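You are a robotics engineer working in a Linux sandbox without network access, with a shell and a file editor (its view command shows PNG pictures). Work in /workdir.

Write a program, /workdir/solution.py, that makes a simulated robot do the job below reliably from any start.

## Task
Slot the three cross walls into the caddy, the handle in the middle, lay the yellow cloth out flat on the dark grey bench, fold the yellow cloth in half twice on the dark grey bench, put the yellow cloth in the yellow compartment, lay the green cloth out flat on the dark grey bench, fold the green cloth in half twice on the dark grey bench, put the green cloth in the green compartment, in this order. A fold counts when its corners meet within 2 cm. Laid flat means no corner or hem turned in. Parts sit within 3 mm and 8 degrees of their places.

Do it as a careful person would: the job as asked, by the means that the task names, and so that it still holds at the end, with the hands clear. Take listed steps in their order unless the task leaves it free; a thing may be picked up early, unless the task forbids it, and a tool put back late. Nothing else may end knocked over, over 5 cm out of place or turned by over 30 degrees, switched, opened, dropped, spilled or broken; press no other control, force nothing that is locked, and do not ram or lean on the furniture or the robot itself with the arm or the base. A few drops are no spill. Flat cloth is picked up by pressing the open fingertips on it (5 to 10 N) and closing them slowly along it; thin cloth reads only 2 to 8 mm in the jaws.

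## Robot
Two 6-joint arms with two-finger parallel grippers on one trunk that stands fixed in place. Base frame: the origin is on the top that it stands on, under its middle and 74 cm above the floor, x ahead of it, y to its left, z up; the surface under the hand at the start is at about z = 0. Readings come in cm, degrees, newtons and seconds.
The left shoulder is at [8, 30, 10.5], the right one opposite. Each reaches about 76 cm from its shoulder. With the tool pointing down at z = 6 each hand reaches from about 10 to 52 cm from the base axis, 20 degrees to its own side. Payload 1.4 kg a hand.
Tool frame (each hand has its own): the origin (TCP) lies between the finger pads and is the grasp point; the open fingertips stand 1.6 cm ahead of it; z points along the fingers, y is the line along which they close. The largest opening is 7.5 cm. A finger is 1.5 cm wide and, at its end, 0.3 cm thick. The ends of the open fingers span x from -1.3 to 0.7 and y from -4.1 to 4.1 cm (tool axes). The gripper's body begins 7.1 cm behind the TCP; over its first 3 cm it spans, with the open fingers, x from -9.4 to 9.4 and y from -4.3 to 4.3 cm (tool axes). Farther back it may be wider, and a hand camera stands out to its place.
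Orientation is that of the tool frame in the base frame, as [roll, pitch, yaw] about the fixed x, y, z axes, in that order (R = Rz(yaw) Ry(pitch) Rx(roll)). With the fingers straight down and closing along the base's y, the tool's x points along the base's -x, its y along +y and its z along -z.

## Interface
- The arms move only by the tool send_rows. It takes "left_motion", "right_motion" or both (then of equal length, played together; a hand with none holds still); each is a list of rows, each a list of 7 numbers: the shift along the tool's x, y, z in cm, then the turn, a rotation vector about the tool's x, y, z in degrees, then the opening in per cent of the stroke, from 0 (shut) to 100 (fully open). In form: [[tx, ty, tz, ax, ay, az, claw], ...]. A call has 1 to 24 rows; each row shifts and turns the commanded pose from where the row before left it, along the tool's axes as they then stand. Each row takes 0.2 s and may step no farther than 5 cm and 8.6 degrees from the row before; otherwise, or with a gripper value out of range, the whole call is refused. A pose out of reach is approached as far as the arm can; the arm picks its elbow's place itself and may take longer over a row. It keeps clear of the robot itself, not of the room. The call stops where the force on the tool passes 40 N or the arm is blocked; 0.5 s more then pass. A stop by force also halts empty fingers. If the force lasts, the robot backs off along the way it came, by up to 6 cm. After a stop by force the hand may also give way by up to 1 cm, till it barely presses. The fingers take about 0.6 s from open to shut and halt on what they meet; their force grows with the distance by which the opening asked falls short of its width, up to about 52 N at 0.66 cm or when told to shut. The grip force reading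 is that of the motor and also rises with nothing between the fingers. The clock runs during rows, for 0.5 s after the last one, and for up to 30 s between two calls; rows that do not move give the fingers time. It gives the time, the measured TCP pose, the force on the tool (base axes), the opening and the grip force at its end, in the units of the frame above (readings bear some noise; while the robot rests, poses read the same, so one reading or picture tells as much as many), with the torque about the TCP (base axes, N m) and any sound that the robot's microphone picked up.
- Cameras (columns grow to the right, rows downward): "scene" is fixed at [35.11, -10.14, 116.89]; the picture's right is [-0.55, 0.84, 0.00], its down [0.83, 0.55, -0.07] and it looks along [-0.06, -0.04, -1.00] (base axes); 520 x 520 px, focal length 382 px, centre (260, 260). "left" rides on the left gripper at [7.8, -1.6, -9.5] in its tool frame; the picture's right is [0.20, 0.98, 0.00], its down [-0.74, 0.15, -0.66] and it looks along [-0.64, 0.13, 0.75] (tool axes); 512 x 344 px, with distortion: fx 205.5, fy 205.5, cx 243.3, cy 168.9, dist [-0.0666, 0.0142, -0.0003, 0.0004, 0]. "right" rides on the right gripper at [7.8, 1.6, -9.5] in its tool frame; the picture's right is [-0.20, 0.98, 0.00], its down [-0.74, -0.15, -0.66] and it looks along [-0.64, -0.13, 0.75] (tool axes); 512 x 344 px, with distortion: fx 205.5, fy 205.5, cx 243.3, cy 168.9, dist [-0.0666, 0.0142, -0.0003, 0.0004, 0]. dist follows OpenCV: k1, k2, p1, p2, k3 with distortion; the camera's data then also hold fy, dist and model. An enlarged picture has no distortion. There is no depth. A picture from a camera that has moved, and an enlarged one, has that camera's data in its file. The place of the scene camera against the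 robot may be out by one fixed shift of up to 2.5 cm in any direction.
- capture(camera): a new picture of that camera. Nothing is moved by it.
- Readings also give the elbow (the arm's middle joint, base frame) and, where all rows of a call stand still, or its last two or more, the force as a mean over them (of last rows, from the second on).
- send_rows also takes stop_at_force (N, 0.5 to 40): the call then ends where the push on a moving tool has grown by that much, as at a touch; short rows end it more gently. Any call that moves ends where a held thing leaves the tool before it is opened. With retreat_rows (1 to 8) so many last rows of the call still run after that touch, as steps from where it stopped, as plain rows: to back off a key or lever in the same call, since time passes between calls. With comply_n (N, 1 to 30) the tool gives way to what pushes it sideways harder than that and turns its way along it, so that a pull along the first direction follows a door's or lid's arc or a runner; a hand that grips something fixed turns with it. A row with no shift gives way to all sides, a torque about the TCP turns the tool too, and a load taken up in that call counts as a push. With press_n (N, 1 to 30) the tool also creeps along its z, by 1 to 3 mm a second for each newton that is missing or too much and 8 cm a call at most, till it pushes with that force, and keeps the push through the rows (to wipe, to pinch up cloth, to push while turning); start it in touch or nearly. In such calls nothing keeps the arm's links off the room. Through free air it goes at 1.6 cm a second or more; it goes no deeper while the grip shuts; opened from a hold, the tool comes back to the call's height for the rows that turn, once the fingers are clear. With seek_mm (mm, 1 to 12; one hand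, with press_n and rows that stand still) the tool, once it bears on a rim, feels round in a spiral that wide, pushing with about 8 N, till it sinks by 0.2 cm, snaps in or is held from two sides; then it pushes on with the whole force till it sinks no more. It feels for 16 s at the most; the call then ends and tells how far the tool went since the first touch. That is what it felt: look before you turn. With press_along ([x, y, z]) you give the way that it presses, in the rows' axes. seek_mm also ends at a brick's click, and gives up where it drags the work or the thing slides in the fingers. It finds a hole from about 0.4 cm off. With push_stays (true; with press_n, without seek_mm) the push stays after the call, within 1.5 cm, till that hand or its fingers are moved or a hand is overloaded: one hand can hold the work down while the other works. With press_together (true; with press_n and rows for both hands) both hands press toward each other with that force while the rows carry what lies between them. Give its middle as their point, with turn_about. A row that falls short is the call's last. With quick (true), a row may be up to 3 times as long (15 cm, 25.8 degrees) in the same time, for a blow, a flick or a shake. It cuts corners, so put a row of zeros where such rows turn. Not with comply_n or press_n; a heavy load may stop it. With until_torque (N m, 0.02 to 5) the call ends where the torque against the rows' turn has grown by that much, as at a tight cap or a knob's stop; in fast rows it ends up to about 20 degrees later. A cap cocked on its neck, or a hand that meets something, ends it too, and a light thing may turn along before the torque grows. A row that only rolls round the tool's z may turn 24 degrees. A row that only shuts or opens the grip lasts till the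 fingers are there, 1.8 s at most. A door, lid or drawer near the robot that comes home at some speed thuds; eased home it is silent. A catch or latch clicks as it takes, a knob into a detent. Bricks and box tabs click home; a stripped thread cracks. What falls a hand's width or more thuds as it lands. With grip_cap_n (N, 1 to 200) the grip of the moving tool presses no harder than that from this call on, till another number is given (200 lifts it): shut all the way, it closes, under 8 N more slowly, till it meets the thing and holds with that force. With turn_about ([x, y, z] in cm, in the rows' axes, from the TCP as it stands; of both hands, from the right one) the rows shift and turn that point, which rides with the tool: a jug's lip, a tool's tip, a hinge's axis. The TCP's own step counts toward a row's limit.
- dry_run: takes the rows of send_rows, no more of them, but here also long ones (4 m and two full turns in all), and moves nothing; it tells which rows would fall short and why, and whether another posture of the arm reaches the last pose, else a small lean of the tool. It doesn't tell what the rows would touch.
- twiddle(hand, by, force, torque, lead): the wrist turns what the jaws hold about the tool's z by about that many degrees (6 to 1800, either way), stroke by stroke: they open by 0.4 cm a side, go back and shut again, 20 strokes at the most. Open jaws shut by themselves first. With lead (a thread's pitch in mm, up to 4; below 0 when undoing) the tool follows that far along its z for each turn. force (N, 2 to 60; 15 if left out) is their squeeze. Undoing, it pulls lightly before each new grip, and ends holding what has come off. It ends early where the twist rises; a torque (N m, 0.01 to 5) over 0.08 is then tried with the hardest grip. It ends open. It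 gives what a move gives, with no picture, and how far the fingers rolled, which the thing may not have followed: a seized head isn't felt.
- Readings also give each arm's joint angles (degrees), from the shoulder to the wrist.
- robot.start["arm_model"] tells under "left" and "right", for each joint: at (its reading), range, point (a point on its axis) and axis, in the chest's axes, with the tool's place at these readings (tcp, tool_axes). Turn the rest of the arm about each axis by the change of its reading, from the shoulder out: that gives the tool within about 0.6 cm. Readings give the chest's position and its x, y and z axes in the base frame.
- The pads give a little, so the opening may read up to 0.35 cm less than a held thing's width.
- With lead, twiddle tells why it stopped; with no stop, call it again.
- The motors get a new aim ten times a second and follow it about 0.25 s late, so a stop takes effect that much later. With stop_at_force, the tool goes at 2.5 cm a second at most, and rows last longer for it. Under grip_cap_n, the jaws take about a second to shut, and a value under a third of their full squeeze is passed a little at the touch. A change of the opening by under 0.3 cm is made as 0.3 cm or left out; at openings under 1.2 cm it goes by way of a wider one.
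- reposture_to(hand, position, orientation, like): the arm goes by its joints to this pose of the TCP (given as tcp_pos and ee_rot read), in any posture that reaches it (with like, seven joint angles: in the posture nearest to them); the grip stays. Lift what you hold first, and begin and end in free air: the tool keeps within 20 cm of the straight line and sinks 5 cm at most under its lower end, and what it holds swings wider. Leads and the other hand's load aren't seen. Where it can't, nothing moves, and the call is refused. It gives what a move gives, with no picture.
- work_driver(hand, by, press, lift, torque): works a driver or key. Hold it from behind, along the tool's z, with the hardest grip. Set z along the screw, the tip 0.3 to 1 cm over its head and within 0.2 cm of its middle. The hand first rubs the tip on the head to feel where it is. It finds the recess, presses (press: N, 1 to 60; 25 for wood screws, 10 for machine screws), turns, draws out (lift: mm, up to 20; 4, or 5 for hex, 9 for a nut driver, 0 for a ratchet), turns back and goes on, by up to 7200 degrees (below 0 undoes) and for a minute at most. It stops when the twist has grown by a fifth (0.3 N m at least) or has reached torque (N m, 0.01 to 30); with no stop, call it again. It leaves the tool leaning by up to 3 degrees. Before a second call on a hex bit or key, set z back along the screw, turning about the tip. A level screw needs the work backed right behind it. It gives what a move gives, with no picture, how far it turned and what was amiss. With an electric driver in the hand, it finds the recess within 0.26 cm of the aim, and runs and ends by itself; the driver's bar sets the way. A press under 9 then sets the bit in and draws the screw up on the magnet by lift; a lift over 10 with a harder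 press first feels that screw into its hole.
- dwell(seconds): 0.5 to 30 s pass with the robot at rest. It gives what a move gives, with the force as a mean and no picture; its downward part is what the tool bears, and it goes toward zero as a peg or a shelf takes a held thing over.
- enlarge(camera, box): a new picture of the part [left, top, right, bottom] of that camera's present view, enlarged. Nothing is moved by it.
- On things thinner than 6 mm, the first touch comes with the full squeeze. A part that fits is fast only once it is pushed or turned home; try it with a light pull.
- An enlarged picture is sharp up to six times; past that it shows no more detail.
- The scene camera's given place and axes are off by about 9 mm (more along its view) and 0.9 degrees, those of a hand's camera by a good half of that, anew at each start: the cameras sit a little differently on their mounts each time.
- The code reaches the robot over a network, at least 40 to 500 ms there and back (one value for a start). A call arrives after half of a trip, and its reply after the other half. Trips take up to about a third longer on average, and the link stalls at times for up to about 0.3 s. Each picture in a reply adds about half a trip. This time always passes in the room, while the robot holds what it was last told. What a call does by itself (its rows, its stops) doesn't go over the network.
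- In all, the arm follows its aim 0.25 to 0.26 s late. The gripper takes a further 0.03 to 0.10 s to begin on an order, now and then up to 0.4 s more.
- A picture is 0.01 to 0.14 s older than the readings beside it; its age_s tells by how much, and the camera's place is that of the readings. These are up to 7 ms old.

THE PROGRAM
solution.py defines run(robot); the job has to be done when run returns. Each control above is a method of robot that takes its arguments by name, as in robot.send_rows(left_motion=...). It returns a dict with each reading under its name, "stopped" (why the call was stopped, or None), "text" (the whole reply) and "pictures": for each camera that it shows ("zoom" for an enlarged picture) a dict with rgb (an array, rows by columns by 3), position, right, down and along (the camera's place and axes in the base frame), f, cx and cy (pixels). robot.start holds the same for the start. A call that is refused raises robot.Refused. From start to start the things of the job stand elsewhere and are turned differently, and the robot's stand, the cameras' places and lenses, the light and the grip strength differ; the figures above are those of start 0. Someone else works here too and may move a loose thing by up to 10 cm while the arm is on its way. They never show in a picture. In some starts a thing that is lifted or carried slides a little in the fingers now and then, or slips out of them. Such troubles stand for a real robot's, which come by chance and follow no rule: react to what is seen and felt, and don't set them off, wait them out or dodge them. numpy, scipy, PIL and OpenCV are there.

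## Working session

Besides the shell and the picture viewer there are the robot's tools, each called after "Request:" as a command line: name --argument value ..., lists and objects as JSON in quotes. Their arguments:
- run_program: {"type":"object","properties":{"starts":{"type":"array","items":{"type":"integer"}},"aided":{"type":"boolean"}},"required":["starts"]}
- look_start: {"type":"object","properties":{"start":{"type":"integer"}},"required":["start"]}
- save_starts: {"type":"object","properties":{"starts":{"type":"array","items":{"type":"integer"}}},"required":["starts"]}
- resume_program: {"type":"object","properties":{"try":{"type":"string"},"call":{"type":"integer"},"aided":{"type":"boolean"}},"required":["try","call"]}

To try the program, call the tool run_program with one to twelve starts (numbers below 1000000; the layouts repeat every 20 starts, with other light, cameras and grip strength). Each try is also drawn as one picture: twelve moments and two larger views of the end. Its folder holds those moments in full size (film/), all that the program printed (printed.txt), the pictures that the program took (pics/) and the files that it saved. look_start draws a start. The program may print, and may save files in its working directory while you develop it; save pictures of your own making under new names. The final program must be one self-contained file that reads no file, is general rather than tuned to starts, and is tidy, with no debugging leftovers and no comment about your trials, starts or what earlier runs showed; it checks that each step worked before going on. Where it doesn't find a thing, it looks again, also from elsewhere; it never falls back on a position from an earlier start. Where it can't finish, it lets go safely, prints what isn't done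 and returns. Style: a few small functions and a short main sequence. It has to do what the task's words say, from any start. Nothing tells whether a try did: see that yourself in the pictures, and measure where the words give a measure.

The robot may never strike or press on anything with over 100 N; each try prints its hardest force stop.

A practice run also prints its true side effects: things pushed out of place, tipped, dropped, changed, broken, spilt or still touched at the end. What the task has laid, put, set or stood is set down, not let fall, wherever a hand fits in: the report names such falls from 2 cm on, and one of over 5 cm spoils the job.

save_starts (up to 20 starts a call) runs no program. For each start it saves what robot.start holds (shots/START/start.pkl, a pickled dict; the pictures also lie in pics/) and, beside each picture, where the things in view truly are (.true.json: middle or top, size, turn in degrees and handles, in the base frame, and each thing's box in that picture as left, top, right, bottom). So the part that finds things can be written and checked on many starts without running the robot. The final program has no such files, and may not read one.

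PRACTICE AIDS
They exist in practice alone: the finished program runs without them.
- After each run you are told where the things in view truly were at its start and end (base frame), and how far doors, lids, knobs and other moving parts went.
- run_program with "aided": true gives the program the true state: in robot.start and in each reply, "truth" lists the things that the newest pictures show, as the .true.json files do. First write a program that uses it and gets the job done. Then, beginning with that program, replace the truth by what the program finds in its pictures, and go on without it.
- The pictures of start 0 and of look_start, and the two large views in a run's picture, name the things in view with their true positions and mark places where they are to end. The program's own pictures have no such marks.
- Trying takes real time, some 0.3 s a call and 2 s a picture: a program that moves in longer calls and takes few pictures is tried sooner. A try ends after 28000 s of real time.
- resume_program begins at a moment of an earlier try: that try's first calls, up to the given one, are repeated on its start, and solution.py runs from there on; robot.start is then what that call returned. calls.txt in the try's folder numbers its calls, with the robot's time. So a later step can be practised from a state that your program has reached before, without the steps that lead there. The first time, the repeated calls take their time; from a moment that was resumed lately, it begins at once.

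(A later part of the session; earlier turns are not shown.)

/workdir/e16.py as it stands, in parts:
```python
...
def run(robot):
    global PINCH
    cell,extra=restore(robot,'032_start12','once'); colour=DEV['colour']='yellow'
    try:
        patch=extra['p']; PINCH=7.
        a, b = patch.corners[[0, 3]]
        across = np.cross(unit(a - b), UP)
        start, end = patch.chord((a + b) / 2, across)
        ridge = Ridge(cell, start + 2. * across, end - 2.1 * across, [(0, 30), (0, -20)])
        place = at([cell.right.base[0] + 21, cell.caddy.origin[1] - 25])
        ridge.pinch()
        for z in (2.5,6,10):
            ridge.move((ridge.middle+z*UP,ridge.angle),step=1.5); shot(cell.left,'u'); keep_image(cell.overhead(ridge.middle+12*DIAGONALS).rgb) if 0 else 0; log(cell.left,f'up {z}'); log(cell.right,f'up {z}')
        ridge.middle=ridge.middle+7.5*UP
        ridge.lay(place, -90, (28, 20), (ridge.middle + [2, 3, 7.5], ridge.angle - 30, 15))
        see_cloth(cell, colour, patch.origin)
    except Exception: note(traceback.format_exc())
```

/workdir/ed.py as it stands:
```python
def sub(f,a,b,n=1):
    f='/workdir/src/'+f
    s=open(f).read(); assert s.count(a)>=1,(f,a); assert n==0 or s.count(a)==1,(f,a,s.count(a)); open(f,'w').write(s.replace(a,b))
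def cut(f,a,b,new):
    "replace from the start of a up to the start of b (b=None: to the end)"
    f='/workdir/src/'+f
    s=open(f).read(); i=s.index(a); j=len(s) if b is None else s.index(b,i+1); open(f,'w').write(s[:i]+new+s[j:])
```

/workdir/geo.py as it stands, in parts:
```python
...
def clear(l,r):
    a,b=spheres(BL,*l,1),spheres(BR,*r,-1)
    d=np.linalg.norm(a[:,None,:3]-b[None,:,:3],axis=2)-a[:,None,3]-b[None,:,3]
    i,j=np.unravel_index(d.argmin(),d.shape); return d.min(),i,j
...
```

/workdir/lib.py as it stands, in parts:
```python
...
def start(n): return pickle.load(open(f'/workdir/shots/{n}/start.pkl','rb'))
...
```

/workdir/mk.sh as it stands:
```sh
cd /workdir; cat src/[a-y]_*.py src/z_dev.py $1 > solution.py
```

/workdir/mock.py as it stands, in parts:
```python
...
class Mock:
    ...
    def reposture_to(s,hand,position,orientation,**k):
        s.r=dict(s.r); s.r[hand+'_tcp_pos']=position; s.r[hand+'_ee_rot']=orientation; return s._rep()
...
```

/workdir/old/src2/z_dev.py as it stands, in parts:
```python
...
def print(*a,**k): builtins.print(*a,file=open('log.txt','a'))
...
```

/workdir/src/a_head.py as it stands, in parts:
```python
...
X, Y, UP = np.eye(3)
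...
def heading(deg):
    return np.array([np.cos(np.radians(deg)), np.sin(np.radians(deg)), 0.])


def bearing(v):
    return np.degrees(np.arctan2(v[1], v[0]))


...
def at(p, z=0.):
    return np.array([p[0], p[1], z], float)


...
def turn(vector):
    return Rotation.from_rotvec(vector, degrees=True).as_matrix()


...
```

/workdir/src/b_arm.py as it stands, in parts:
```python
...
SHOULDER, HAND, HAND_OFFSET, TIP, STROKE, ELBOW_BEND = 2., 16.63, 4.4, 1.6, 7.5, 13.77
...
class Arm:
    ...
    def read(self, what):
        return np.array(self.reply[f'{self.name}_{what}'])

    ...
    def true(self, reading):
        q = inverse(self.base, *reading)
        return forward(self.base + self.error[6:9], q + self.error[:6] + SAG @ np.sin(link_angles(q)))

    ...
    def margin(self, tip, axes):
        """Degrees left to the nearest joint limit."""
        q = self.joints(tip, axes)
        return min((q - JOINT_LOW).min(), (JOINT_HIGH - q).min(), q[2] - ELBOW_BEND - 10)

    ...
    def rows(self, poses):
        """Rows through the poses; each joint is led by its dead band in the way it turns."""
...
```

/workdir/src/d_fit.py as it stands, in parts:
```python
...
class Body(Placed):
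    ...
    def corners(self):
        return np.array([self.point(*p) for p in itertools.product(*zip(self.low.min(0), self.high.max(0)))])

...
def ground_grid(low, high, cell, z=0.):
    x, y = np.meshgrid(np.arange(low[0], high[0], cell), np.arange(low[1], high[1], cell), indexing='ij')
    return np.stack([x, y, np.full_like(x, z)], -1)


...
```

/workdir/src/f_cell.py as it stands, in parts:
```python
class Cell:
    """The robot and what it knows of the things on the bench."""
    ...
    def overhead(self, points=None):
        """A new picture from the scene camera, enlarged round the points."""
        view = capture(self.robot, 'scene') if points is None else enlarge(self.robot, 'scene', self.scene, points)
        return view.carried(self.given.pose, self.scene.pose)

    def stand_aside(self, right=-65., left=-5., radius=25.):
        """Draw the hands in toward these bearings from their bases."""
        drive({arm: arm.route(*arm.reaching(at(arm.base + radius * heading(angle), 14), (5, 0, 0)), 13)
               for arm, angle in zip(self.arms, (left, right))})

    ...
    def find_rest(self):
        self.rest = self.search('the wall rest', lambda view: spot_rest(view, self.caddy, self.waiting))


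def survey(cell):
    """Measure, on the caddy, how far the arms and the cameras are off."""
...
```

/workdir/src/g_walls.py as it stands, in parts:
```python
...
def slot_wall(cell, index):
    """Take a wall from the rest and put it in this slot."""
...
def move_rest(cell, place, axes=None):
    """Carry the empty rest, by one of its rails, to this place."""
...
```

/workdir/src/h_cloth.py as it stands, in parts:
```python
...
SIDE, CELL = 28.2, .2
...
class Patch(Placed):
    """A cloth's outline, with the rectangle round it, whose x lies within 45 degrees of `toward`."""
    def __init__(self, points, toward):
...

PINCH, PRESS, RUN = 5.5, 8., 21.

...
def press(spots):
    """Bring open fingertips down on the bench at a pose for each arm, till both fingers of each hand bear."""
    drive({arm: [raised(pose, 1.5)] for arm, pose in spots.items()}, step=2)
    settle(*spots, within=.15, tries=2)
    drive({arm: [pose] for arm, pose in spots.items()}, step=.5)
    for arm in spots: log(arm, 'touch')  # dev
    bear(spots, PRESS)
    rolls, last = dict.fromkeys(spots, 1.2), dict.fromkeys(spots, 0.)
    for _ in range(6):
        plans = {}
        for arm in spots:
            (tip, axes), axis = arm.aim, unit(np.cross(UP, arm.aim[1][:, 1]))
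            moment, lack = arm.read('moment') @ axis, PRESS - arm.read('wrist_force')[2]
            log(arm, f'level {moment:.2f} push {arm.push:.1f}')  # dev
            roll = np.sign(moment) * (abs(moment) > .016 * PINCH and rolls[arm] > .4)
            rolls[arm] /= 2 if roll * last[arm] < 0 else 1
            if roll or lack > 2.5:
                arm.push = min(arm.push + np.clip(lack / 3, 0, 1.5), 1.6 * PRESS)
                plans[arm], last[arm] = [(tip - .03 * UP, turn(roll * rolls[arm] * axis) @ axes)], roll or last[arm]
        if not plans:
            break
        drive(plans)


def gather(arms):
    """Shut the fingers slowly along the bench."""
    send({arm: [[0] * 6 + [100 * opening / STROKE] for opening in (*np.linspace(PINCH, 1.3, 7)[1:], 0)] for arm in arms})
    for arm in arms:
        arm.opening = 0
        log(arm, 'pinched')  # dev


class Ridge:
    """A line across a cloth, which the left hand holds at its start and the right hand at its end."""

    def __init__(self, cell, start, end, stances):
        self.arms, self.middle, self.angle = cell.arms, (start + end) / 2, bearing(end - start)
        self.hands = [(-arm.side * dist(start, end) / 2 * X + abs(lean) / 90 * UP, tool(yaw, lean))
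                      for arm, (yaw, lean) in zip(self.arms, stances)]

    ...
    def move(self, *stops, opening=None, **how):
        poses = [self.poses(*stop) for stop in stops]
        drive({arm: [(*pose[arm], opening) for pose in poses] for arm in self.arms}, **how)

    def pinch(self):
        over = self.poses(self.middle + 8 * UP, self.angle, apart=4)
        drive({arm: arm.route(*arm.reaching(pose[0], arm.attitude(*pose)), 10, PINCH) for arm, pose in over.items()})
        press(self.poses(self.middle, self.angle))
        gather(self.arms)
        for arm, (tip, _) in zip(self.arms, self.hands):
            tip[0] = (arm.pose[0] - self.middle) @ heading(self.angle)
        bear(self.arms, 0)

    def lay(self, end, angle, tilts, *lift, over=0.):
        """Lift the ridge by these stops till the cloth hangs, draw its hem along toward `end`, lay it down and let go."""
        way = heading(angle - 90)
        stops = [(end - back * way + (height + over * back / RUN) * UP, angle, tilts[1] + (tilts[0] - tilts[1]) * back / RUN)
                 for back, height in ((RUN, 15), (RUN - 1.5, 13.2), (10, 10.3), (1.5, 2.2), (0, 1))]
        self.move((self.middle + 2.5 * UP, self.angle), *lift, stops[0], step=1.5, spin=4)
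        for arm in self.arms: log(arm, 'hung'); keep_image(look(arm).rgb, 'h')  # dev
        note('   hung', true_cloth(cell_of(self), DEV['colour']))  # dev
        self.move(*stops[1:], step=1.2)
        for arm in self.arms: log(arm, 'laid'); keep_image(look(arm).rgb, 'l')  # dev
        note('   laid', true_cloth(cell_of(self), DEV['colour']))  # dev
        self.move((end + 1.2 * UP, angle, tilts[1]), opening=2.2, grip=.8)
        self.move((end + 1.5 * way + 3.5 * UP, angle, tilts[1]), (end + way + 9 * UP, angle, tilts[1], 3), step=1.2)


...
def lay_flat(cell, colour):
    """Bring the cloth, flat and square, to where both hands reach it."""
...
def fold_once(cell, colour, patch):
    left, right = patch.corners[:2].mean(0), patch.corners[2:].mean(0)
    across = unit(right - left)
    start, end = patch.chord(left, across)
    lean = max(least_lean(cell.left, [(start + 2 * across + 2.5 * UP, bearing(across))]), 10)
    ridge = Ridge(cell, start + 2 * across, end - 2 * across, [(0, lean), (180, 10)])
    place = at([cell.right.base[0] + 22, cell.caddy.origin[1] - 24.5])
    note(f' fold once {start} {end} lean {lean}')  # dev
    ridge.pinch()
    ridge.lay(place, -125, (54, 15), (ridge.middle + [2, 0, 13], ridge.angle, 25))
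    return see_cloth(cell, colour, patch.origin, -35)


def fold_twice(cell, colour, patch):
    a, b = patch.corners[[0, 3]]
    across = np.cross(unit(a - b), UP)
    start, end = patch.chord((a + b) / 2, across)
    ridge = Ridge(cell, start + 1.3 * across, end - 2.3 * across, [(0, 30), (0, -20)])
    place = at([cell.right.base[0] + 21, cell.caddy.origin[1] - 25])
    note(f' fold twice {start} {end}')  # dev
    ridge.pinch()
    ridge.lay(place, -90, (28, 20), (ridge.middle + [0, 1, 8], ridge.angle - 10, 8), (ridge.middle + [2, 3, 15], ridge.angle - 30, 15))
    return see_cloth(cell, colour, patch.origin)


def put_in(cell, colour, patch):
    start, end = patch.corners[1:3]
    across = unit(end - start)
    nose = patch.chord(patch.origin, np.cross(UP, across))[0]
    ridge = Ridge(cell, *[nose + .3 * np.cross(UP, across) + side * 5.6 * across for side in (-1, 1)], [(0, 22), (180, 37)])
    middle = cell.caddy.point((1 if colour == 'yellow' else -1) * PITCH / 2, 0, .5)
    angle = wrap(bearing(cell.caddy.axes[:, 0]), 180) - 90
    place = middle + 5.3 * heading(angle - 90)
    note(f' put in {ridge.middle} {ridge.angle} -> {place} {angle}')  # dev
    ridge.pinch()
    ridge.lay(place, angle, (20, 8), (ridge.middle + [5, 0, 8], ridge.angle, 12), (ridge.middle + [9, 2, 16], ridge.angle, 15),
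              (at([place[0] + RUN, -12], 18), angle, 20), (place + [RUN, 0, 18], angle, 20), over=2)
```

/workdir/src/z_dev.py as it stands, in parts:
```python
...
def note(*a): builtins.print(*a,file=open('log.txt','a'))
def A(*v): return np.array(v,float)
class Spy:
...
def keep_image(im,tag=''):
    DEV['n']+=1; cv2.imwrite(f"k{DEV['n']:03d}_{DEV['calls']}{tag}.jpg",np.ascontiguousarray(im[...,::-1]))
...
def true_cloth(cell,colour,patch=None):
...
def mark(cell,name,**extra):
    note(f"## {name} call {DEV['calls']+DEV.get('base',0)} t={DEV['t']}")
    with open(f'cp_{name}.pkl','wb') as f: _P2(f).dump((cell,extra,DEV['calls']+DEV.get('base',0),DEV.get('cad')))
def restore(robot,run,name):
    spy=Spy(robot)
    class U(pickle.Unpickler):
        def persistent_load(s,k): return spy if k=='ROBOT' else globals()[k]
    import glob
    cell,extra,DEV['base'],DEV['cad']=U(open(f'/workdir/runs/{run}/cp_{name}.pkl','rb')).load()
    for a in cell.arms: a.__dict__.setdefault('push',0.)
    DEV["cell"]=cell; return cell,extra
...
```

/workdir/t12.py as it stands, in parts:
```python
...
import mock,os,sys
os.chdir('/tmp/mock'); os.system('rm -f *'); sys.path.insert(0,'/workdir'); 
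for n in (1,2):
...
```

View /workdir/v/m.png

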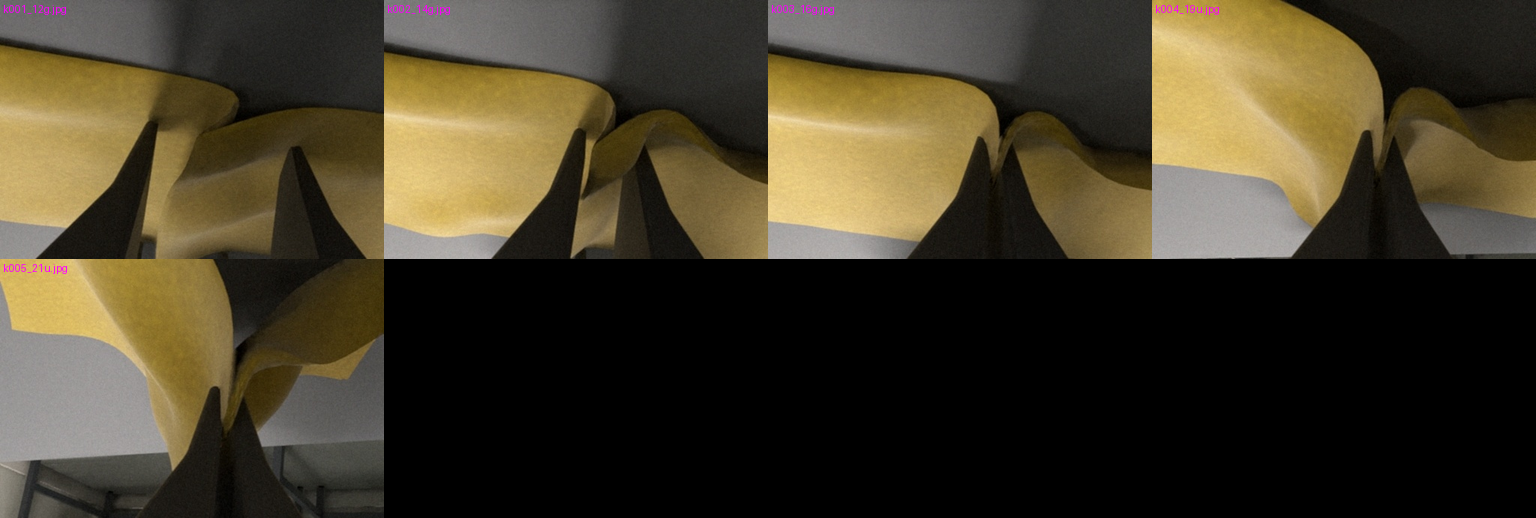

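```bash
cd /workdir; PYTHONPATH=. python3 - <<'E'
from ed import *
sub('h_cloth.py',"PINCH, PRESS, RUN = 5.5, 8., 21.","PRESS, RUN = 8., 21.")
sub('h_cloth.py',"abs(moment) > .016 * PINCH","abs(moment) > .016 * arm.opening")
sub('h_cloth.py',"np.linspace(PINCH, 1.3, 7)","np.linspace(arm.opening, 1.3, 7)")
sub('h_cloth.py',"""    def __init__(self, cell, start, end, stances):
        self.arms, self.middle, self.angle = cell.arms, (start + end) / 2, bearing(end - start)
""","""    def __init__(self, cell, start, end, stances, opening):
        self.arms, self.middle, self.angle, self.opening = cell.arms, (start + end) / 2, bearing(end - start), opening
""")
sub('h_cloth.py',"10, PINCH) for arm","10, self.opening) for arm")
sub('h_cloth.py',"""        way = heading(angle - 90)
        stops = [(end""","""        way, hang = heading(angle - 90), (SIDE - self.opening) / 2 + .5
        stops = [(end""")
sub('h_cloth.py',"((RUN, 15), (RUN - 1.5, 13.2), (10, 10.3), (1.5, 2.2), (0, 1))]","((RUN, hang + 3.2), (RUN - 1.5, hang + 1.4), (10, hang - 1.5), (1.5, 2.4), (0, 1.2))]")
sub('h_cloth.py',"""        self.move((end + 1.2 * UP, angle, tilts[1]), opening=2.2, grip=.8)
        self.move((end + 1.5 * way + 3.5 * UP, angle, tilts[1]), (end + way + 9 * UP, angle, tilts[1], 3), step=1.2)
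""","""        back = np.sin(np.radians(tilts[1])) * way + np.cos(np.radians(tilts[1])) * UP
        self.move((end + 1.6 * UP, angle, tilts[1]), opening=2.2, grip=.8)
        self.move((end + 1.6 * UP + 3.5 * back, angle, tilts[1]), (end + 3.5 * back + 7 * UP, angle, tilts[1] / 2, 3), step=1.2, spin=4)
""")
sub('h_cloth.py',"[(0, lean), (180, 10)])","[(0, lean), (180, 10)], 5.5)")
cut('h_cloth.py',"    ridge = Ridge(cell, start + 1.3 * across","    return see_cloth(cell, colour, patch.origin)\n\n\ndef put_in",'''    ridge = Ridge(cell, start + 1.8 * across, end - 2.1 * across, [(0, 30), (0, -20)], 7 if DEV['v'] & 2 else 5.5)
    place = at([cell.right.base[0] + 27, cell.caddy.origin[1] - 30]) if DEV['v'] & 1 else at([cell.right.base[0] + 22, cell.caddy.origin[1] - 26])
    note(f' fold twice {start} {end}')  # dev
    ridge.pinch()
    ridge.lay(place, -90, (50, 55) if DEV['v'] & 1 else (30, 25), (ridge.middle + [0, 1.5, 6], ridge.angle - 15, 8), (ridge.middle + [3, 3, 14], ridge.angle - 35, 20))
''')
sub('h_cloth.py',"[(0, 22), (180, 37)])","[(0, 22), (180, 37)], 5.5)")
sub('h_cloth.py',"ridge.lay(place, angle, (20, 8),","ridge.lay(place + UP * (DEV['v'] & 1), angle, (25, 25) if DEV['v'] & 1 else (20, 8),")
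E
cat > e17.py <<'E'
def run(robot):
    cell=DEV['cell']=Cell(Spy(robot))
    DEV['v']=int(robot.start['pictures']['scene']['rgb'].astype(int).sum())%4; note('VARIANT',DEV['v'])
    try:
        survey(cell); cell.find_rest()
        for index in (0,1,-1): mark(cell,f'wall{index}'); slot_wall(cell,index)
        cell.home=cell.rest.pose; mark(cell,'rest')
        move_rest(cell,A(11,cell.caddy.origin[1]-18,0))
        for colour in ('yellow','green'):
            DEV['colour']=colour; mark(cell,colour)
            p=lay_flat(cell,colour); mark(cell,colour+'flat',p=p); p=fold_once(cell,colour,p); mark(cell,colour+'once',p=p); p=fold_twice(cell,colour,p); mark(cell,colour+'twice',p=p)
            put_in(cell,colour,p); cell.stand_aside(); keep_image(cell.overhead(cell.caddy.corners()).rgb,'e'); note('END',true_cloth(cell,colour))
    except Exception: note(traceback.format_exc())
E
cat > t21.py <<'E'
# offline check of the cloth moves with the mock robot
import sys,os,subprocess
src=''.join(open(f).read() for f in sorted(__import__('glob').glob('/workdir/src/[a-z]_*.py')))
exec(src); from mock import Mock; import geo
m=Mock(12); cell,extra=restore(m,'032_start12','once'); os.makedirs('/tmp/mock',exist_ok=True); os.chdir('/tmp/mock'); os.system('rm -f *')
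worst=[]
send0=send
def send(rows,**k):
    send0(rows,**k); worst.append((round(geo.clear(cell.left.aim,cell.right.aim)[0],1),round(min(a.margin(*a.aim) for a in cell.arms))))
def square(c,ang,sx,sy):
    g=ground_grid((-sx/2,-sy/2),(sx/2,sy/2),CELL).reshape(-1,3); return Patch(at(c)+g@turn(ang*UP).T,ang)
see_cloth=lambda *a,**k:None; true_cloth=lambda *a:''; look=lambda a:a.eye
for v in range(4):
    DEV['v']=v; DEV['colour']='yellow'
    for name,f in (('F1',lambda:fold_once(cell,'yellow',square((32,-26.6),-8,28.2,28.2))),('F2',lambda:fold_twice(cell,'yellow',square((32.6,-22.2),-35,14.5,28.4))),
        ('PY',lambda:put_in(cell,'yellow',square((38,-24.5) if v&1 else (33,-20.5),0,14.5,14.2))),('PG',lambda:put_in(cell,'green',square((38,-24.5) if v&1 else (33,-20.5),0,14.5,14.2)))):
        cell.stand_aside(); worst.clear()
        try: f(); print(v,name,min(w[0] for w in worst),min(w[1] for w in worst))
        except Exception as e: print(v,name,traceback.format_exc()[-400:])
E
python3 t21.py; bash mk.sh e17.py
```

```text
0 F1 -5.1 11
0 F2 -5.6 2
0 PY -3.7 2
0 PG -6.3 3
1 F1 -5.1 11
1 F2 -5.7 2
1 PY -5.3 2
1 PG -5.7 2
2 F1 -5.1 11
2 F2 -5.6 2
2 PY -3.7 2
2 PG -6.3 3
3 F1 -5.1 11
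3 F2 -5.7 2
3 PY -5.3 2
3 PG -5.7 2
```

```bash
cd /workdir; sed -i 's/^worst=\[\]/worst=[]; Arm.pose=property(lambda a:a.aim)/' t21.py; python3 - <<'E'
s=open('/workdir/t21.py').read()
s=s.replace("""send0=send
def send(rows,**k):
    send0(rows,**k); worst.append((round(geo.clear(cell.left.aim,cell.right.aim)[0],1),round(min(a.margin(*a.aim) for a in cell.arms))))
""","""send0=send
def send(rows,**k):
    P=[]
    for a in cell.arms:
        p,R=np.array(m.r[a.name+'_tcp_pos']),Rotation.from_euler('xyz',m.r[a.name+'_ee_rot'],degrees=True).as_matrix(); L=[]
        for r in rows.get(a,[[0]*7]*len(list(rows.values())[0])):
            p=p+R@r[:3]; R=R@turn(r[3:6]); L.append(a.true((p+TIP*R[:,2],R)))
        P.append(L)
    send0(rows,**k)
    if not cell.left.push:
        for l,r in zip(*P):
            c=geo.clear(l,r); worst.append((round(c[0],1),c[1:],l[0].round(),r[0].round()))
for a in cell.arms: m.reposture_to(a.name,(a.command[0]-TIP*a.command[1][:,2]).tolist(),Rotation.from_matrix(a.command[1]).as_euler('xyz',degrees=True).tolist())
""").replace("min(w[0] for w in worst),min(w[1] for w in worst)","min(worst,key=lambda w:w[0])").replace("range(4)","(2,3)")
open('/workdir/t21.py','w').write(s)
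E
python3 t21.py
```

```text
2 F1 (np.float64(9.2), (np.int64(30), np.int64(36)), array([ 34., -15.,   1.]), array([ 30., -38.,   1.]))
2 F2 (np.float64(1.3), (np.int64(33), np.int64(27)), array([ 30., -16.,  11.]), array([ 36., -24.,   9.]))
2 PY (np.float64(1.8), (np.int64(30), np.int64(36)), array([ 26., -16.,   1.]), array([ 26., -26.,   2.]))
2 PG (np.float64(1.6), (np.int64(22), np.int64(22)), array([12., 11.,  2.]), array([12., -0.,  2.]))
3 F1 (np.float64(9.2), (np.int64(30), np.int64(36)), array([ 34., -15.,   1.]), array([ 30., -38.,   1.]))
3 F2 (np.float64(1.3), (np.int64(33), np.int64(27)), array([ 30., -16.,  11.]), array([ 36., -24.,   9.]))
3 PY (np.float64(1.9), (np.int64(30), np.int64(36)), array([ 31., -20.,   1.]), array([ 31., -30.,   2.]))
3 PG (np.float64(1.4), (np.int64(22), np.int64(22)), array([16., 11.,  7.]), array([16., -0.,  7.]))
```

Request:
run_program --starts '[1,2,3,4,5,7,8,9]' --aided true

```text
start 1: the program ran to its end; ended at 219 s after 125 calls; force stops 0; side effects: yellow cloth is still touched; picture: runs/036_start1/film.png
truly, at the start (base frame, cm): end wall middle [19.2, -18.5, 2.3], turned 155.0 degrees; handle wall middle [20.5, -15.6, 3.6], turned 155.0 degrees; end wall middle [21.9, -12.7, 2.3], turned 155.0 degrees; yellow cloth middle [38.9, -61.6, 0.0], its own corners [[54.2, -75.4, 0.1], [52.8, -47.3, 0.1], [24.5, -48.3, 0.1], [25.8, -76.4, 0.1]], 100% lying open; dark grey bench top [18.5, -29.0, 0.0], turned 90.0 degrees; yellow compartment top [40.4, 5.5, 0.5], turned 90.0 degrees; green cloth middle [13.1, -65.6, 0.1], its own corners [[29.8, -77.7, 0.1], [25.4, -49.9, 0.2], [-2.7, -53.9, 0.1], [1.7, -81.7, 0.1]], 100% lying open; green compartment top [21.6, 5.5, 0.5], turned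 90.0 degrees; wall rest middle [20.5, -15.6, 0.8], turned 65.0 degrees; cloth caddy middle [31.0, 5.5, 2.0], turned 90.0 degrees
truly, at the end (base frame, cm): end wall middle [12.1, 5.4, 2.3], turned -91.0 degrees; handle wall middle [31.0, 5.2, 3.6], turned -91.0 degrees; end wall middle [49.7, 4.7, 2.3], turned -91.0 degrees; yellow cloth middle [32.9, -25.9, 0.1], its own corners [[48.7, -39.2, 0.1], [46.2, -11.1, 0.1], [18.4, -13.1, 0.1], [20.6, -41.0, 0.3]], 100% lying open; dark grey bench top [18.5, -29.0, 0.0], turned 90.0 degrees; yellow compartment top [40.3, 4.9, 0.5], turned 89.0 degrees; green cloth middle [13.1, -65.6, 0.0], its own corners [[29.8, -77.7, 0.1], [25.4, -49.9, 0.1], [-2.7, -53.9, 0.1], [1.7, -81.7, 0.1]], 100% lying open; green compartment top [21.5, 5.2, 0.5], turned 89.0 degrees; cloth caddy middle [30.9, 5.1, 2.0], turned 89.0 degrees; wall rest middle [10.3, -12.7, 0.8], turned 104.0 degrees; wipes carton middle [-8.0, 24.0, 5.5], turned 86.0 degrees

start 2: the program ran to its end; ended at 214 s after 124 calls; force stops 0; side effects: yellow cloth is still touched; picture: runs/036_start2/film.png
truly, at the start (base frame, cm): end wall middle [29.9, -26.4, 2.3], turned 157.0 degrees; handle wall middle [31.1, -23.4, 3.6], turned 157.0 degrees; end wall middle [32.3, -20.5, 2.3], turned 157.0 degrees; yellow cloth middle [36.7, -59.3, 0.1], its own corners [[49.9, -75.1, 0.1], [52.5, -47.1, 0.1], [24.3, -44.0, 0.1], [21.7, -72.0, 0.3]], 100% lying open; dark grey bench top [13.5, -29.0, 0.0], turned 90.0 degrees; yellow compartment top [35.4, 5.5, 0.5], turned 90.0 degrees; green cloth middle [6.9, -61.0, 0.0], its own corners [[19.7, -77.2, 0.1], [23.0, -49.2, 0.1], [-5.1, -45.4, 0.1], [-8.4, -73.4, 0.1]], 100%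 lying open; green compartment top [16.6, 5.5, 0.5], turned 90.0 degrees; wall rest middle [31.1, -23.4, 0.8], turned 67.0 degrees; cloth caddy middle [26.0, 5.5, 2.0], turned 90.0 degrees
truly, at the end (base frame, cm): end wall middle [44.6, 5.2, 2.3], turned -90.0 degrees; handle wall middle [25.8, 5.6, 3.6], turned -90.0 degrees; end wall middle [7.0, 5.7, 2.3], turned -90.0 degrees; yellow cloth middle [33.2, -25.7, 0.1], its own corners [[48.8, -39.1, 0.1], [46.6, -11.0, 0.1], [18.8, -12.7, 0.1], [20.8, -40.7, 0.3]], 100% lying open; dark grey bench top [13.5, -29.0, 0.0], turned 90.0 degrees; yellow compartment top [35.2, 5.4, 0.5], turned 90.0 degrees; green cloth middle [6.9, -61.0, 0.0], its own corners [[19.7, -77.2, 0.1], [23.0, -49.2, 0.1], [-5.1, -45.4, 0.1], [-8.4, -73.4, 0.1]], 100% lying open; green compartment top [16.4, 5.5, 0.5], turned 90.0 degrees; cloth caddy middle [25.8, 5.5, 2.0], turned 90.0 degrees; wall rest middle [10.9, -12.0, 0.8], turned 105.0 degrees

start 3: the program ran to its end; ended at 233 s after 170 calls; force stops 0; side effects: caddy end0 is still touched; picture: runs/036_start3/film.png
truly, at the start (base frame, cm): end wall middle [26.5, -19.2, 2.3], turned 162.0 degrees; handle wall middle [27.4, -16.2, 3.6], turned 162.0 degrees; end wall middle [28.4, -13.1, 2.3], turned 162.0 degrees; yellow cloth middle [43.9, -64.1, 0.0], its own corners [[55.8, -81.0, 0.1], [58.3, -53.3, -3.7], [32.8, -47.8, 0.1], [27.9, -75.6, 0.1]], 100% lying open; yellow compartment top [40.4, 5.5, 0.5], turned 90.0 degrees; green cloth middle [14.5, -67.4, 0.0], its own corners [[28.9, -82.1, 0.1], [29.3, -54.0, 0.1], [0.9, -53.2, 0.1], [0.6, -81.3, 0.1]], 100% lying open; green compartment top [21.6, 5.5, 0.5], turned 90.0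 degrees; wall rest middle [27.4, -16.2, 0.8], turned 72.0 degrees; cloth caddy middle [31.0, 5.5, 2.0], turned 90.0 degrees
truly, at the end (base frame, cm): end wall middle [49.2, 6.1, 8.8], turned -90.0 degrees; handle wall middle [30.2, 6.1, 3.6], turned -90.0 degrees; end wall middle [28.7, -12.4, 2.3], turned 162.0 degrees; yellow cloth middle [43.9, -64.1, 0.0], its own corners [[55.8, -81.0, 0.1], [58.3, -53.3, -3.7], [32.8, -47.8, 0.1], [27.9, -75.6, 0.1]], 100% lying open; dark grey bench top [18.5, -29.0, 0.0], turned 90.0 degrees; yellow compartment top [39.6, 6.1, 0.5], turned 90.0 degrees; green cloth middle [14.5, -67.4, 0.0], its own corners [[28.9, -82.1, 0.1], [29.3, -54.0, 0.1], [0.9, -53.2, 0.1], [0.6, -81.3, 0.1]], 100% lying open; green compartment top [20.8, 6.0, 0.5], turned 90.0 degrees; cloth caddy middle [30.2, 6.1, 2.0], turned 90.0 degrees; wall rest middle [27.7, -15.4, 0.8], turned 72.0 degrees; wipes carton middle [-8.0, 24.0, 5.5], turned 86.0 degrees

start 4: the program ran to its end; ended at 89 s after 54 calls; force stops 0; side effects: caddy end0 is still touched; picture: runs/036_start4/film.png
truly, at the start (base frame, cm): end wall middle [25.0, -26.5, 2.3], turned -143.0 degrees; handle wall middle [23.1, -24.0, 3.6], turned -143.0 degrees; end wall middle [21.2, -21.4, 2.3], turned -143.0 degrees; yellow cloth middle [36.0, -59.9, 0.1], its own corners [[51.4, -73.6, 0.1], [49.8, -45.5, 0.1], [21.4, -46.7, 0.1], [23.1, -74.8, 0.3]], 100% lying open; yellow compartment top [35.4, 5.5, 0.5], turned 90.0 degrees; green cloth middle [8.8, -65.7, 0.1], its own corners [[23.9, -79.7, 0.1], [22.9, -51.7, 0.2], [-5.5, -52.2, 0.1], [-4.4, -80.3, 0.1]], 100% lying open; green compartment top [16.6, 5.5, 0.5], turned 90.0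 degrees; wall rest middle [23.1, -24.0, 0.8], turned 127.0 degrees; cloth caddy middle [26.0, 5.5, 2.0], turned 90.0 degrees
truly, at the end (base frame, cm): end wall middle [25.1, -26.8, 4.2], turned -144.0 degrees; handle wall middle [26.0, 5.6, 3.6], turned -90.0 degrees; end wall middle [21.6, -21.8, 2.3], turned -144.0 degrees; yellow cloth middle [36.0, -59.9, 0.1], its own corners [[51.4, -73.6, 0.1], [49.8, -45.5, 0.1], [21.4, -46.7, 0.1], [23.1, -74.8, 0.3]], 100% lying open; dark grey bench top [13.5, -29.0, 0.0], turned 90.0 degrees; yellow compartment top [35.4, 5.5, 0.5], turned 90.0 degrees; green cloth middle [8.8, -65.7, 0.1], its own corners [[23.9, -79.7, 0.1], [22.9, -51.7, 0.2], [-5.5, -52.2, 0.1], [-4.4, -80.3, 0.1]], 100% lying open; green compartment top [16.6, 5.5, 0.5], turned 90.0 degrees; wall rest middle [23.5, -24.4, 0.8], turned 126.0 degrees; cloth caddy middle [26.0, 5.5, 2.0], turned 90.0 degrees

start 5: the program ran to its end; ended at 294 s after 207 calls; force stops 0; side effects: yellow cloth is still touched; picture: runs/036_start5/film.png
truly, at the start (base frame, cm): end wall middle [32.7, -21.4, 2.3], turned -143.0 degrees; handle wall middle [30.7, -18.9, 3.6], turned -143.0 degrees; end wall middle [28.8, -16.3, 2.3], turned -143.0 degrees; yellow cloth middle [34.2, -58.8, 0.0], its own corners [[49.8, -72.3, 0.1], [47.8, -44.3, 0.1], [19.5, -45.8, 0.1], [21.5, -73.8, 0.1]], 100% lying open; dark grey bench top [13.5, -29.0, 0.0], turned 90.0 degrees; yellow compartment top [35.4, 5.5, 0.5], turned 90.0 degrees; green cloth middle [7.6, -63.2, 0.1], its own corners [[24.2, -75.3, 0.1], [19.9, -47.5, 0.2], [-8.2, -51.5, 0.1], [-3.8, -79.3, 0.1]], 100% lying open; green compartment top [16.6, 5.5, 0.5], turned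 90.0 degrees; wall rest middle [30.7, -18.9, 0.8], turned 127.0 degrees; cloth caddy middle [26.0, 5.5, 2.0], turned 90.0 degrees
truly, at the end (base frame, cm): end wall middle [44.7, 4.9, 2.3], turned -91.0 degrees; handle wall middle [25.9, 5.3, 3.6], turned -91.0 degrees; end wall middle [7.0, 5.7, 2.3], turned -91.0 degrees; yellow cloth middle [32.9, -24.5, 0.0], its own corners [[49.3, -36.9, 0.1], [45.1, -9.2, 0.1], [17.6, -12.4, 0.1], [21.2, -40.3, 0.3]], 100% lying open; dark grey bench top [13.5, -29.0, 0.0], turned 90.0 degrees; yellow compartment top [35.2, 5.1, 0.5], turned 89.0 degrees; green cloth middle [7.6, -63.2, 0.0], its own corners [[24.2, -75.3, 0.1], [19.9, -47.5, 0.1], [-8.2, -51.5, 0.1], [-3.8, -79.3, 0.1]], 100% lying open; green compartment top [16.4, 5.4, 0.5], turned 89.0 degrees; wall rest middle [11.1, -12.4, 0.8], turned 104.0 degrees; cloth caddy middle [25.8, 5.3, 2.0], turned 89.0 degrees

start 7: the program ran to its end; ended at 222 s after 129 calls; force stops 0; side effects: yellow cloth is still touched; picture: runs/036_start7/film.png
truly, at the start (base frame, cm): end wall middle [27.3, -17.7, 2.3], turned -145.0 degrees; handle wall middle [25.5, -15.1, 3.6], turned -145.0 degrees; end wall middle [23.7, -12.5, 2.3], turned -145.0 degrees; yellow cloth middle [35.9, -66.9, 0.1], its own corners [[48.9, -82.9, 0.1], [51.8, -54.9, 0.1], [23.7, -51.5, 0.1], [20.8, -79.5, 0.3]], 100% lying open; dark grey bench top [13.5, -29.0, 0.0], turned 90.0 degrees; yellow compartment top [35.4, 5.5, 0.5], turned 90.0 degrees; green cloth middle [10.4, -60.7, 0.1], its own corners [[24.0, -76.2, 0.1], [25.9, -48.1, 0.1], [-2.4, -45.8, 0.1], [-4.2, -73.8, 0.1]], 100% lying open; green compartment top [16.6, 5.5, 0.5], turned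 90.0 degrees; wall rest middle [25.5, -15.1, 0.8], turned 125.0 degrees; cloth caddy middle [26.0, 5.5, 2.0], turned 90.0 degrees
truly, at the end (base frame, cm): end wall middle [7.0, 5.6, 2.3], turned -90.0 degrees; handle wall middle [25.8, 5.7, 3.6], turned -90.0 degrees; end wall middle [44.6, 5.7, 2.3], turned -90.0 degrees; yellow cloth middle [33.5, -25.6, 0.1], its own corners [[49.4, -38.7, 0.1], [46.6, -10.6, 0.1], [18.8, -12.9, 0.1], [21.6, -40.8, 0.4]], 100% lying open; dark grey bench top [13.5, -29.0, 0.0], turned 90.0 degrees; yellow compartment top [35.2, 5.6, 0.5], turned 90.0 degrees; green cloth middle [10.4, -60.7, 0.0], its own corners [[24.1, -76.1, 0.1], [25.8, -48.0, 0.1], [-2.4, -45.8, 0.1], [-4.2, -73.9, 0.1]], 100% lying open; green compartment top [16.4, 5.6, 0.5], turned 90.0 degrees; cloth caddy middle [25.8, 5.6, 2.0], turned 90.0 degrees; wall rest middle [10.3, -12.5, 0.8], turned 104.0 degrees

start 8: the program ran to its end; ended at 212 s after 118 calls; force stops 0; side effects: yellow cloth is still touched; picture: runs/036_start8/film.png
truly, at the start (base frame, cm): end wall middle [22.8, -17.9, 2.3], turned -157.0 degrees; handle wall middle [21.5, -15.0, 3.6], turned -157.0 degrees; end wall middle [20.3, -12.0, 2.3], turned -157.0 degrees; yellow cloth middle [38.1, -58.9, 0.0], its own corners [[50.6, -75.3, 0.1], [53.5, -47.5, -2.2], [26.4, -43.1, 0.1], [22.6, -71.0, 0.1]], 100% lying open; dark grey bench top [13.5, -29.0, 0.0], turned 90.0 degrees; yellow compartment top [35.4, 5.5, 0.5], turned 90.0 degrees; green cloth middle [11.3, -68.4, 0.1], its own corners [[24.4, -84.3, 0.1], [27.2, -56.3, 0.1], [-1.0, -53.1, 0.1], [-3.7, -81.1, 0.1]], 100% lying open; green compartment top [16.6, 5.5, 0.5],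 turned 90.0 degrees; wall rest middle [21.5, -15.0, 0.8], turned 113.0 degrees; cloth caddy middle [26.0, 5.5, 2.0], turned 90.0 degrees
truly, at the end (base frame, cm): end wall middle [7.3, 5.5, 2.3], turned -90.0 degrees; handle wall middle [26.1, 5.6, 3.6], turned -90.0 degrees; end wall middle [44.9, 5.4, 2.3], turned -90.0 degrees; yellow cloth middle [34.2, -26.0, 0.1], its own corners [[49.2, -40.1, 0.1], [48.3, -11.9, 0.1], [20.4, -12.4, 0.1], [21.2, -40.4, 0.3]], 100% lying open; dark grey bench top [13.5, -29.0, 0.0], turned 90.0 degrees; yellow compartment top [35.5, 5.5, 0.5], turned 90.0 degrees; green cloth middle [11.3, -68.4, 0.0], its own corners [[24.4, -84.3, 0.1], [27.2, -56.3, 0.1], [-1.0, -53.1, 0.1], [-3.7, -81.1, 0.1]], 100% lying open; green compartment top [16.7, 5.5, 0.5], turned 90.0 degrees; wall rest middle [12.1, -12.6, 0.8], turned 104.0 degrees; cloth caddy middle [26.1, 5.5, 2.0], turned 90.0 degrees

start 9: the program ran to its end; ended at 221 s after 121 calls; force stops 0; side effects: yellow cloth is still touched; picture: runs/036_start9/film.png
truly, at the start (base frame, cm): end wall middle [23.6, -17.8, 2.3], turned -176.0 degrees; handle wall middle [23.4, -14.6, 3.6], turned -176.0 degrees; end wall middle [23.2, -11.4, 2.3], turned -176.0 degrees; yellow cloth middle [38.0, -60.6, 0.0], its own corners [[48.3, -78.5, 0.1], [53.4, -51.4, -3.7], [28.5, -43.4, 0.1], [21.0, -70.5, 0.1]], 100% lying open; dark grey bench top [13.5, -29.0, 0.0], turned 90.0 degrees; yellow compartment top [35.4, 5.5, 0.5], turned 90.0 degrees; green cloth middle [13.1, -61.0, 0.1], its own corners [[27.7, -75.6, 0.1], [27.8, -47.5, 0.2], [-0.6, -46.9, 0.1], [-0.7, -75.0, 0.1]], 100% lying open; green compartment top [16.6, 5.5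, 0.5], turned 90.0 degrees; wall rest middle [23.4, -14.6, 0.8], turned 94.0 degrees; cloth caddy middle [26.0, 5.5, 2.0], turned 90.0 degrees
truly, at the end (base frame, cm): end wall middle [44.8, 5.0, 2.3], turned -90.0 degrees; handle wall middle [26.0, 5.4, 3.6], turned -90.0 degrees; end wall middle [7.2, 5.5, 2.3], turned -90.0 degrees; yellow cloth middle [32.7, -24.9, 0.1], its own corners [[48.2, -38.4, 0.1], [46.1, -10.3, 0.1], [18.2, -12.0, 0.1], [20.2, -39.9, 0.3]], 100% lying open; dark grey bench top [13.5, -29.0, 0.0], turned 90.0 degrees; yellow compartment top [35.4, 5.2, 0.5], turned 90.0 degrees; green cloth middle [13.1, -61.0, 0.0], its own corners [[27.7, -75.6, 0.1], [27.7, -47.4, 0.1], [-0.6, -46.9, 0.1], [-0.7, -75.0, 0.1]], 100% lying open; green compartment top [16.6, 5.4, 0.5], turned 90.0 degrees; wall rest middle [11.5, -12.1, 0.8], turned 104.0 degrees; cloth caddy middle [26.0, 5.3, 2.0], turned 90.0 degrees
```

```bash
cd /workdir; for s in 1 2 3 4 5; do echo "== $s"; tail -4 runs/036_start$s/log.txt | cut -c1-260; done; grep -h -E "STOP|TEXT" runs/036_start*/log.txt | cut -c1-200; grep -h -E "see|slide" runs/036_start[129]/log.txt | cut -c1-200
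```

```text
== 1
  File "solution.py", line 272, in send
    raise (Slipped if 'left the tool' in why else Stopped)(why)
<run_path>.Stopped: a pose was out of reach

== 2
  File "solution.py", line 272, in send
    raise (Slipped if 'left the tool' in why else Stopped)(why)
<run_path>.Stopped: a pose was out of reach

== 3
  File "solution.py", line 903, in seat_wall
    raise Trouble('a wall does not go down in its slot')
<run_path>.Trouble: a wall does not go down in its slot

== 4
  File "solution.py", line 272, in send
    raise (Slipped if 'left the tool' in why else Stopped)(why)
<run_path>.Stopped: a pose was out of reach

== 5
  File "solution.py", line 272, in send
    raise (Slipped if 'left the tool' in why else Stopped)(why)
<run_path>.Stopped: a pose was out of reach

   TEXT 124 ["right hand out of reach, approached as far as the arm can: row 7 (row 7: the arm would meet the robot's body; short by 0.8 cm and 0.0 degrees)"]
   TEXT 123 ["right hand out of reach, approached as far as the arm can: row 8 (row 8: the arm would meet the robot's body; short by 1.0 cm and 0.0 degrees)"]
   TEXT 53 ["right hand out of reach, approached as far as the arm can: row 3 (row 3: the arm would meet the robot's body; short by 1.2 cm and 0.0 degrees)"]
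   TEXT 206 ["right hand out of reach, approached as far as the arm can: row 8 (row 8: the arm would meet the robot's body; short by 0.8 cm and 1.0 degrees)"]
   TEXT 128 ["right hand out of reach, approached as far as the arm can: row 7 (row 7: the arm would meet the robot's body; short by 0.7 cm and 0.0 degrees)"]
   TEXT 117 ["right hand out of reach, approached as far as the arm can: row 8 (row 8: the arm would meet the robot's body; short by 0.9 cm and 1.0 degrees)"]
   TEXT 120 ["right hand out of reach, approached as far as the arm can: row 8 (row 8: the arm would meet the robot's body; short by 0.8 cm and 0.0 degrees)"]
  see yellow at [ 39.97 -60.71] 3.5 size [28.28 28.89] area 733 TRUE open 1.0 top 0.2 d [28.1 28.1 28.3 28.4 39.7 40.2] corners [ 56.6 -73.9   0.1] [ 54.4 -45.8   0.1] [ 26.2 -47.6   0.1] [ 28.2 -75.7
 slide [ 39.97 -60.71   0.  ] -> [ 32.   -26.16   0.  ] by -11 cost -9 path [ 35.31 -49.97   0.  ] [ 29.57 -14.71   0.  ] lean 0
  see yellow at [ 35.06 -25.38] 11.6 size [29.21 28.74] area 767 TRUE open 1.0 top 0.3 d [27.7 28.  28.1 28.2 39.4 39.9] corners [ 53.1 -35.8   0.1] [46.4 -8.4  0.1] [ 19.3 -14.6   0.1] [ 25.6 -41.9  
 slide [ 35.06 -25.38   0.  ] -> [ 32.   -26.16   0.  ] by -20 cost -5 path [ 26.49 -38.36   0.  ] [ 19.58 -35.52   0.  ] lean 0
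    slide(cell, patch, expected, -8)
  File "solution.py", line 1135, in slide
  see yellow at [ 36.65 -58.82] -6.1 size [29.16 28.67] area 774 TRUE open 1.0 top 0.3 d [28.1 28.1 28.4 28.4 39.6 40.3] corners [ 50.1 -75.1   0.1] [ 52.6 -47.    0.1] [ 24.4 -44.    0.1] [ 21.9 -72.
 slide [ 36.65 -58.82   0.  ] -> [ 32.   -26.58   0.  ] by -2 cost -10 path [ 34.83 -47.56   0.  ] [ 30.56 -15.27   0.  ] lean 0
  see yellow at [ 36.02 -25.29] 15.6 size [29.18 28.52] area 761 TRUE open 1.0 top 0.3 d [27.5 28.1 28.2 28.3 39.4 39.9] corners [ 54.2 -35.2   0. ] [46.  -8.3  0.1] [ 19.5 -15.7   0.1] [ 26.9 -42.8  
 slide [ 36.02 -25.29   0.  ] -> [ 32.   -26.58   0.  ] by -24 cost -4 path [ 28.38 -38.84   0.  ] [ 19.58 -35.95   0.  ] lean 0
    slide(cell, patch, expected, -8)
  File "solution.py", line 1135, in slide
  see yellow at [ 38.54 -60.58] -12.7 size [27.52 29.72] area 694 TRUE open 1.0 top 0.3 d [26.4 27.8 28.1 28.4 37.8 40.3] corners [ 48.6 -78.    0.1] [ 53.5 -50.9  -3.7] [ 28.5 -43.1   0.1] [ 21.3 -70
 slide [ 38.54 -60.58   0.  ] -> [ 32.  -26.5   0. ] by 5 cost -10 path [ 37.06 -48.97   0.  ] [ 29.57 -15.05   0.  ] lean 0
  see yellow at [ 36.19 -24.42] 18.6 size [29.01 28.44] area 763 TRUE open 1.0 top 0.9 d [27.5 27.7 28.1 28.4 39.3 39.7] corners [ 54.5 -33.2  -0.8] [44.9 -6.7  0.1] [ 18.8 -16.    0.1] [ 27.6 -42.   
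 slide [ 36.19 -24.42   0.  ] -> [ 32.  -26.5   0. ] by -27 cost -3 path [ 29.26 -38.35   0.  ] [ 19.58 -35.86   0.  ] lean 0
    slide(cell, patch, expected, -8)
  File "solution.py", line 1135, in slide
```

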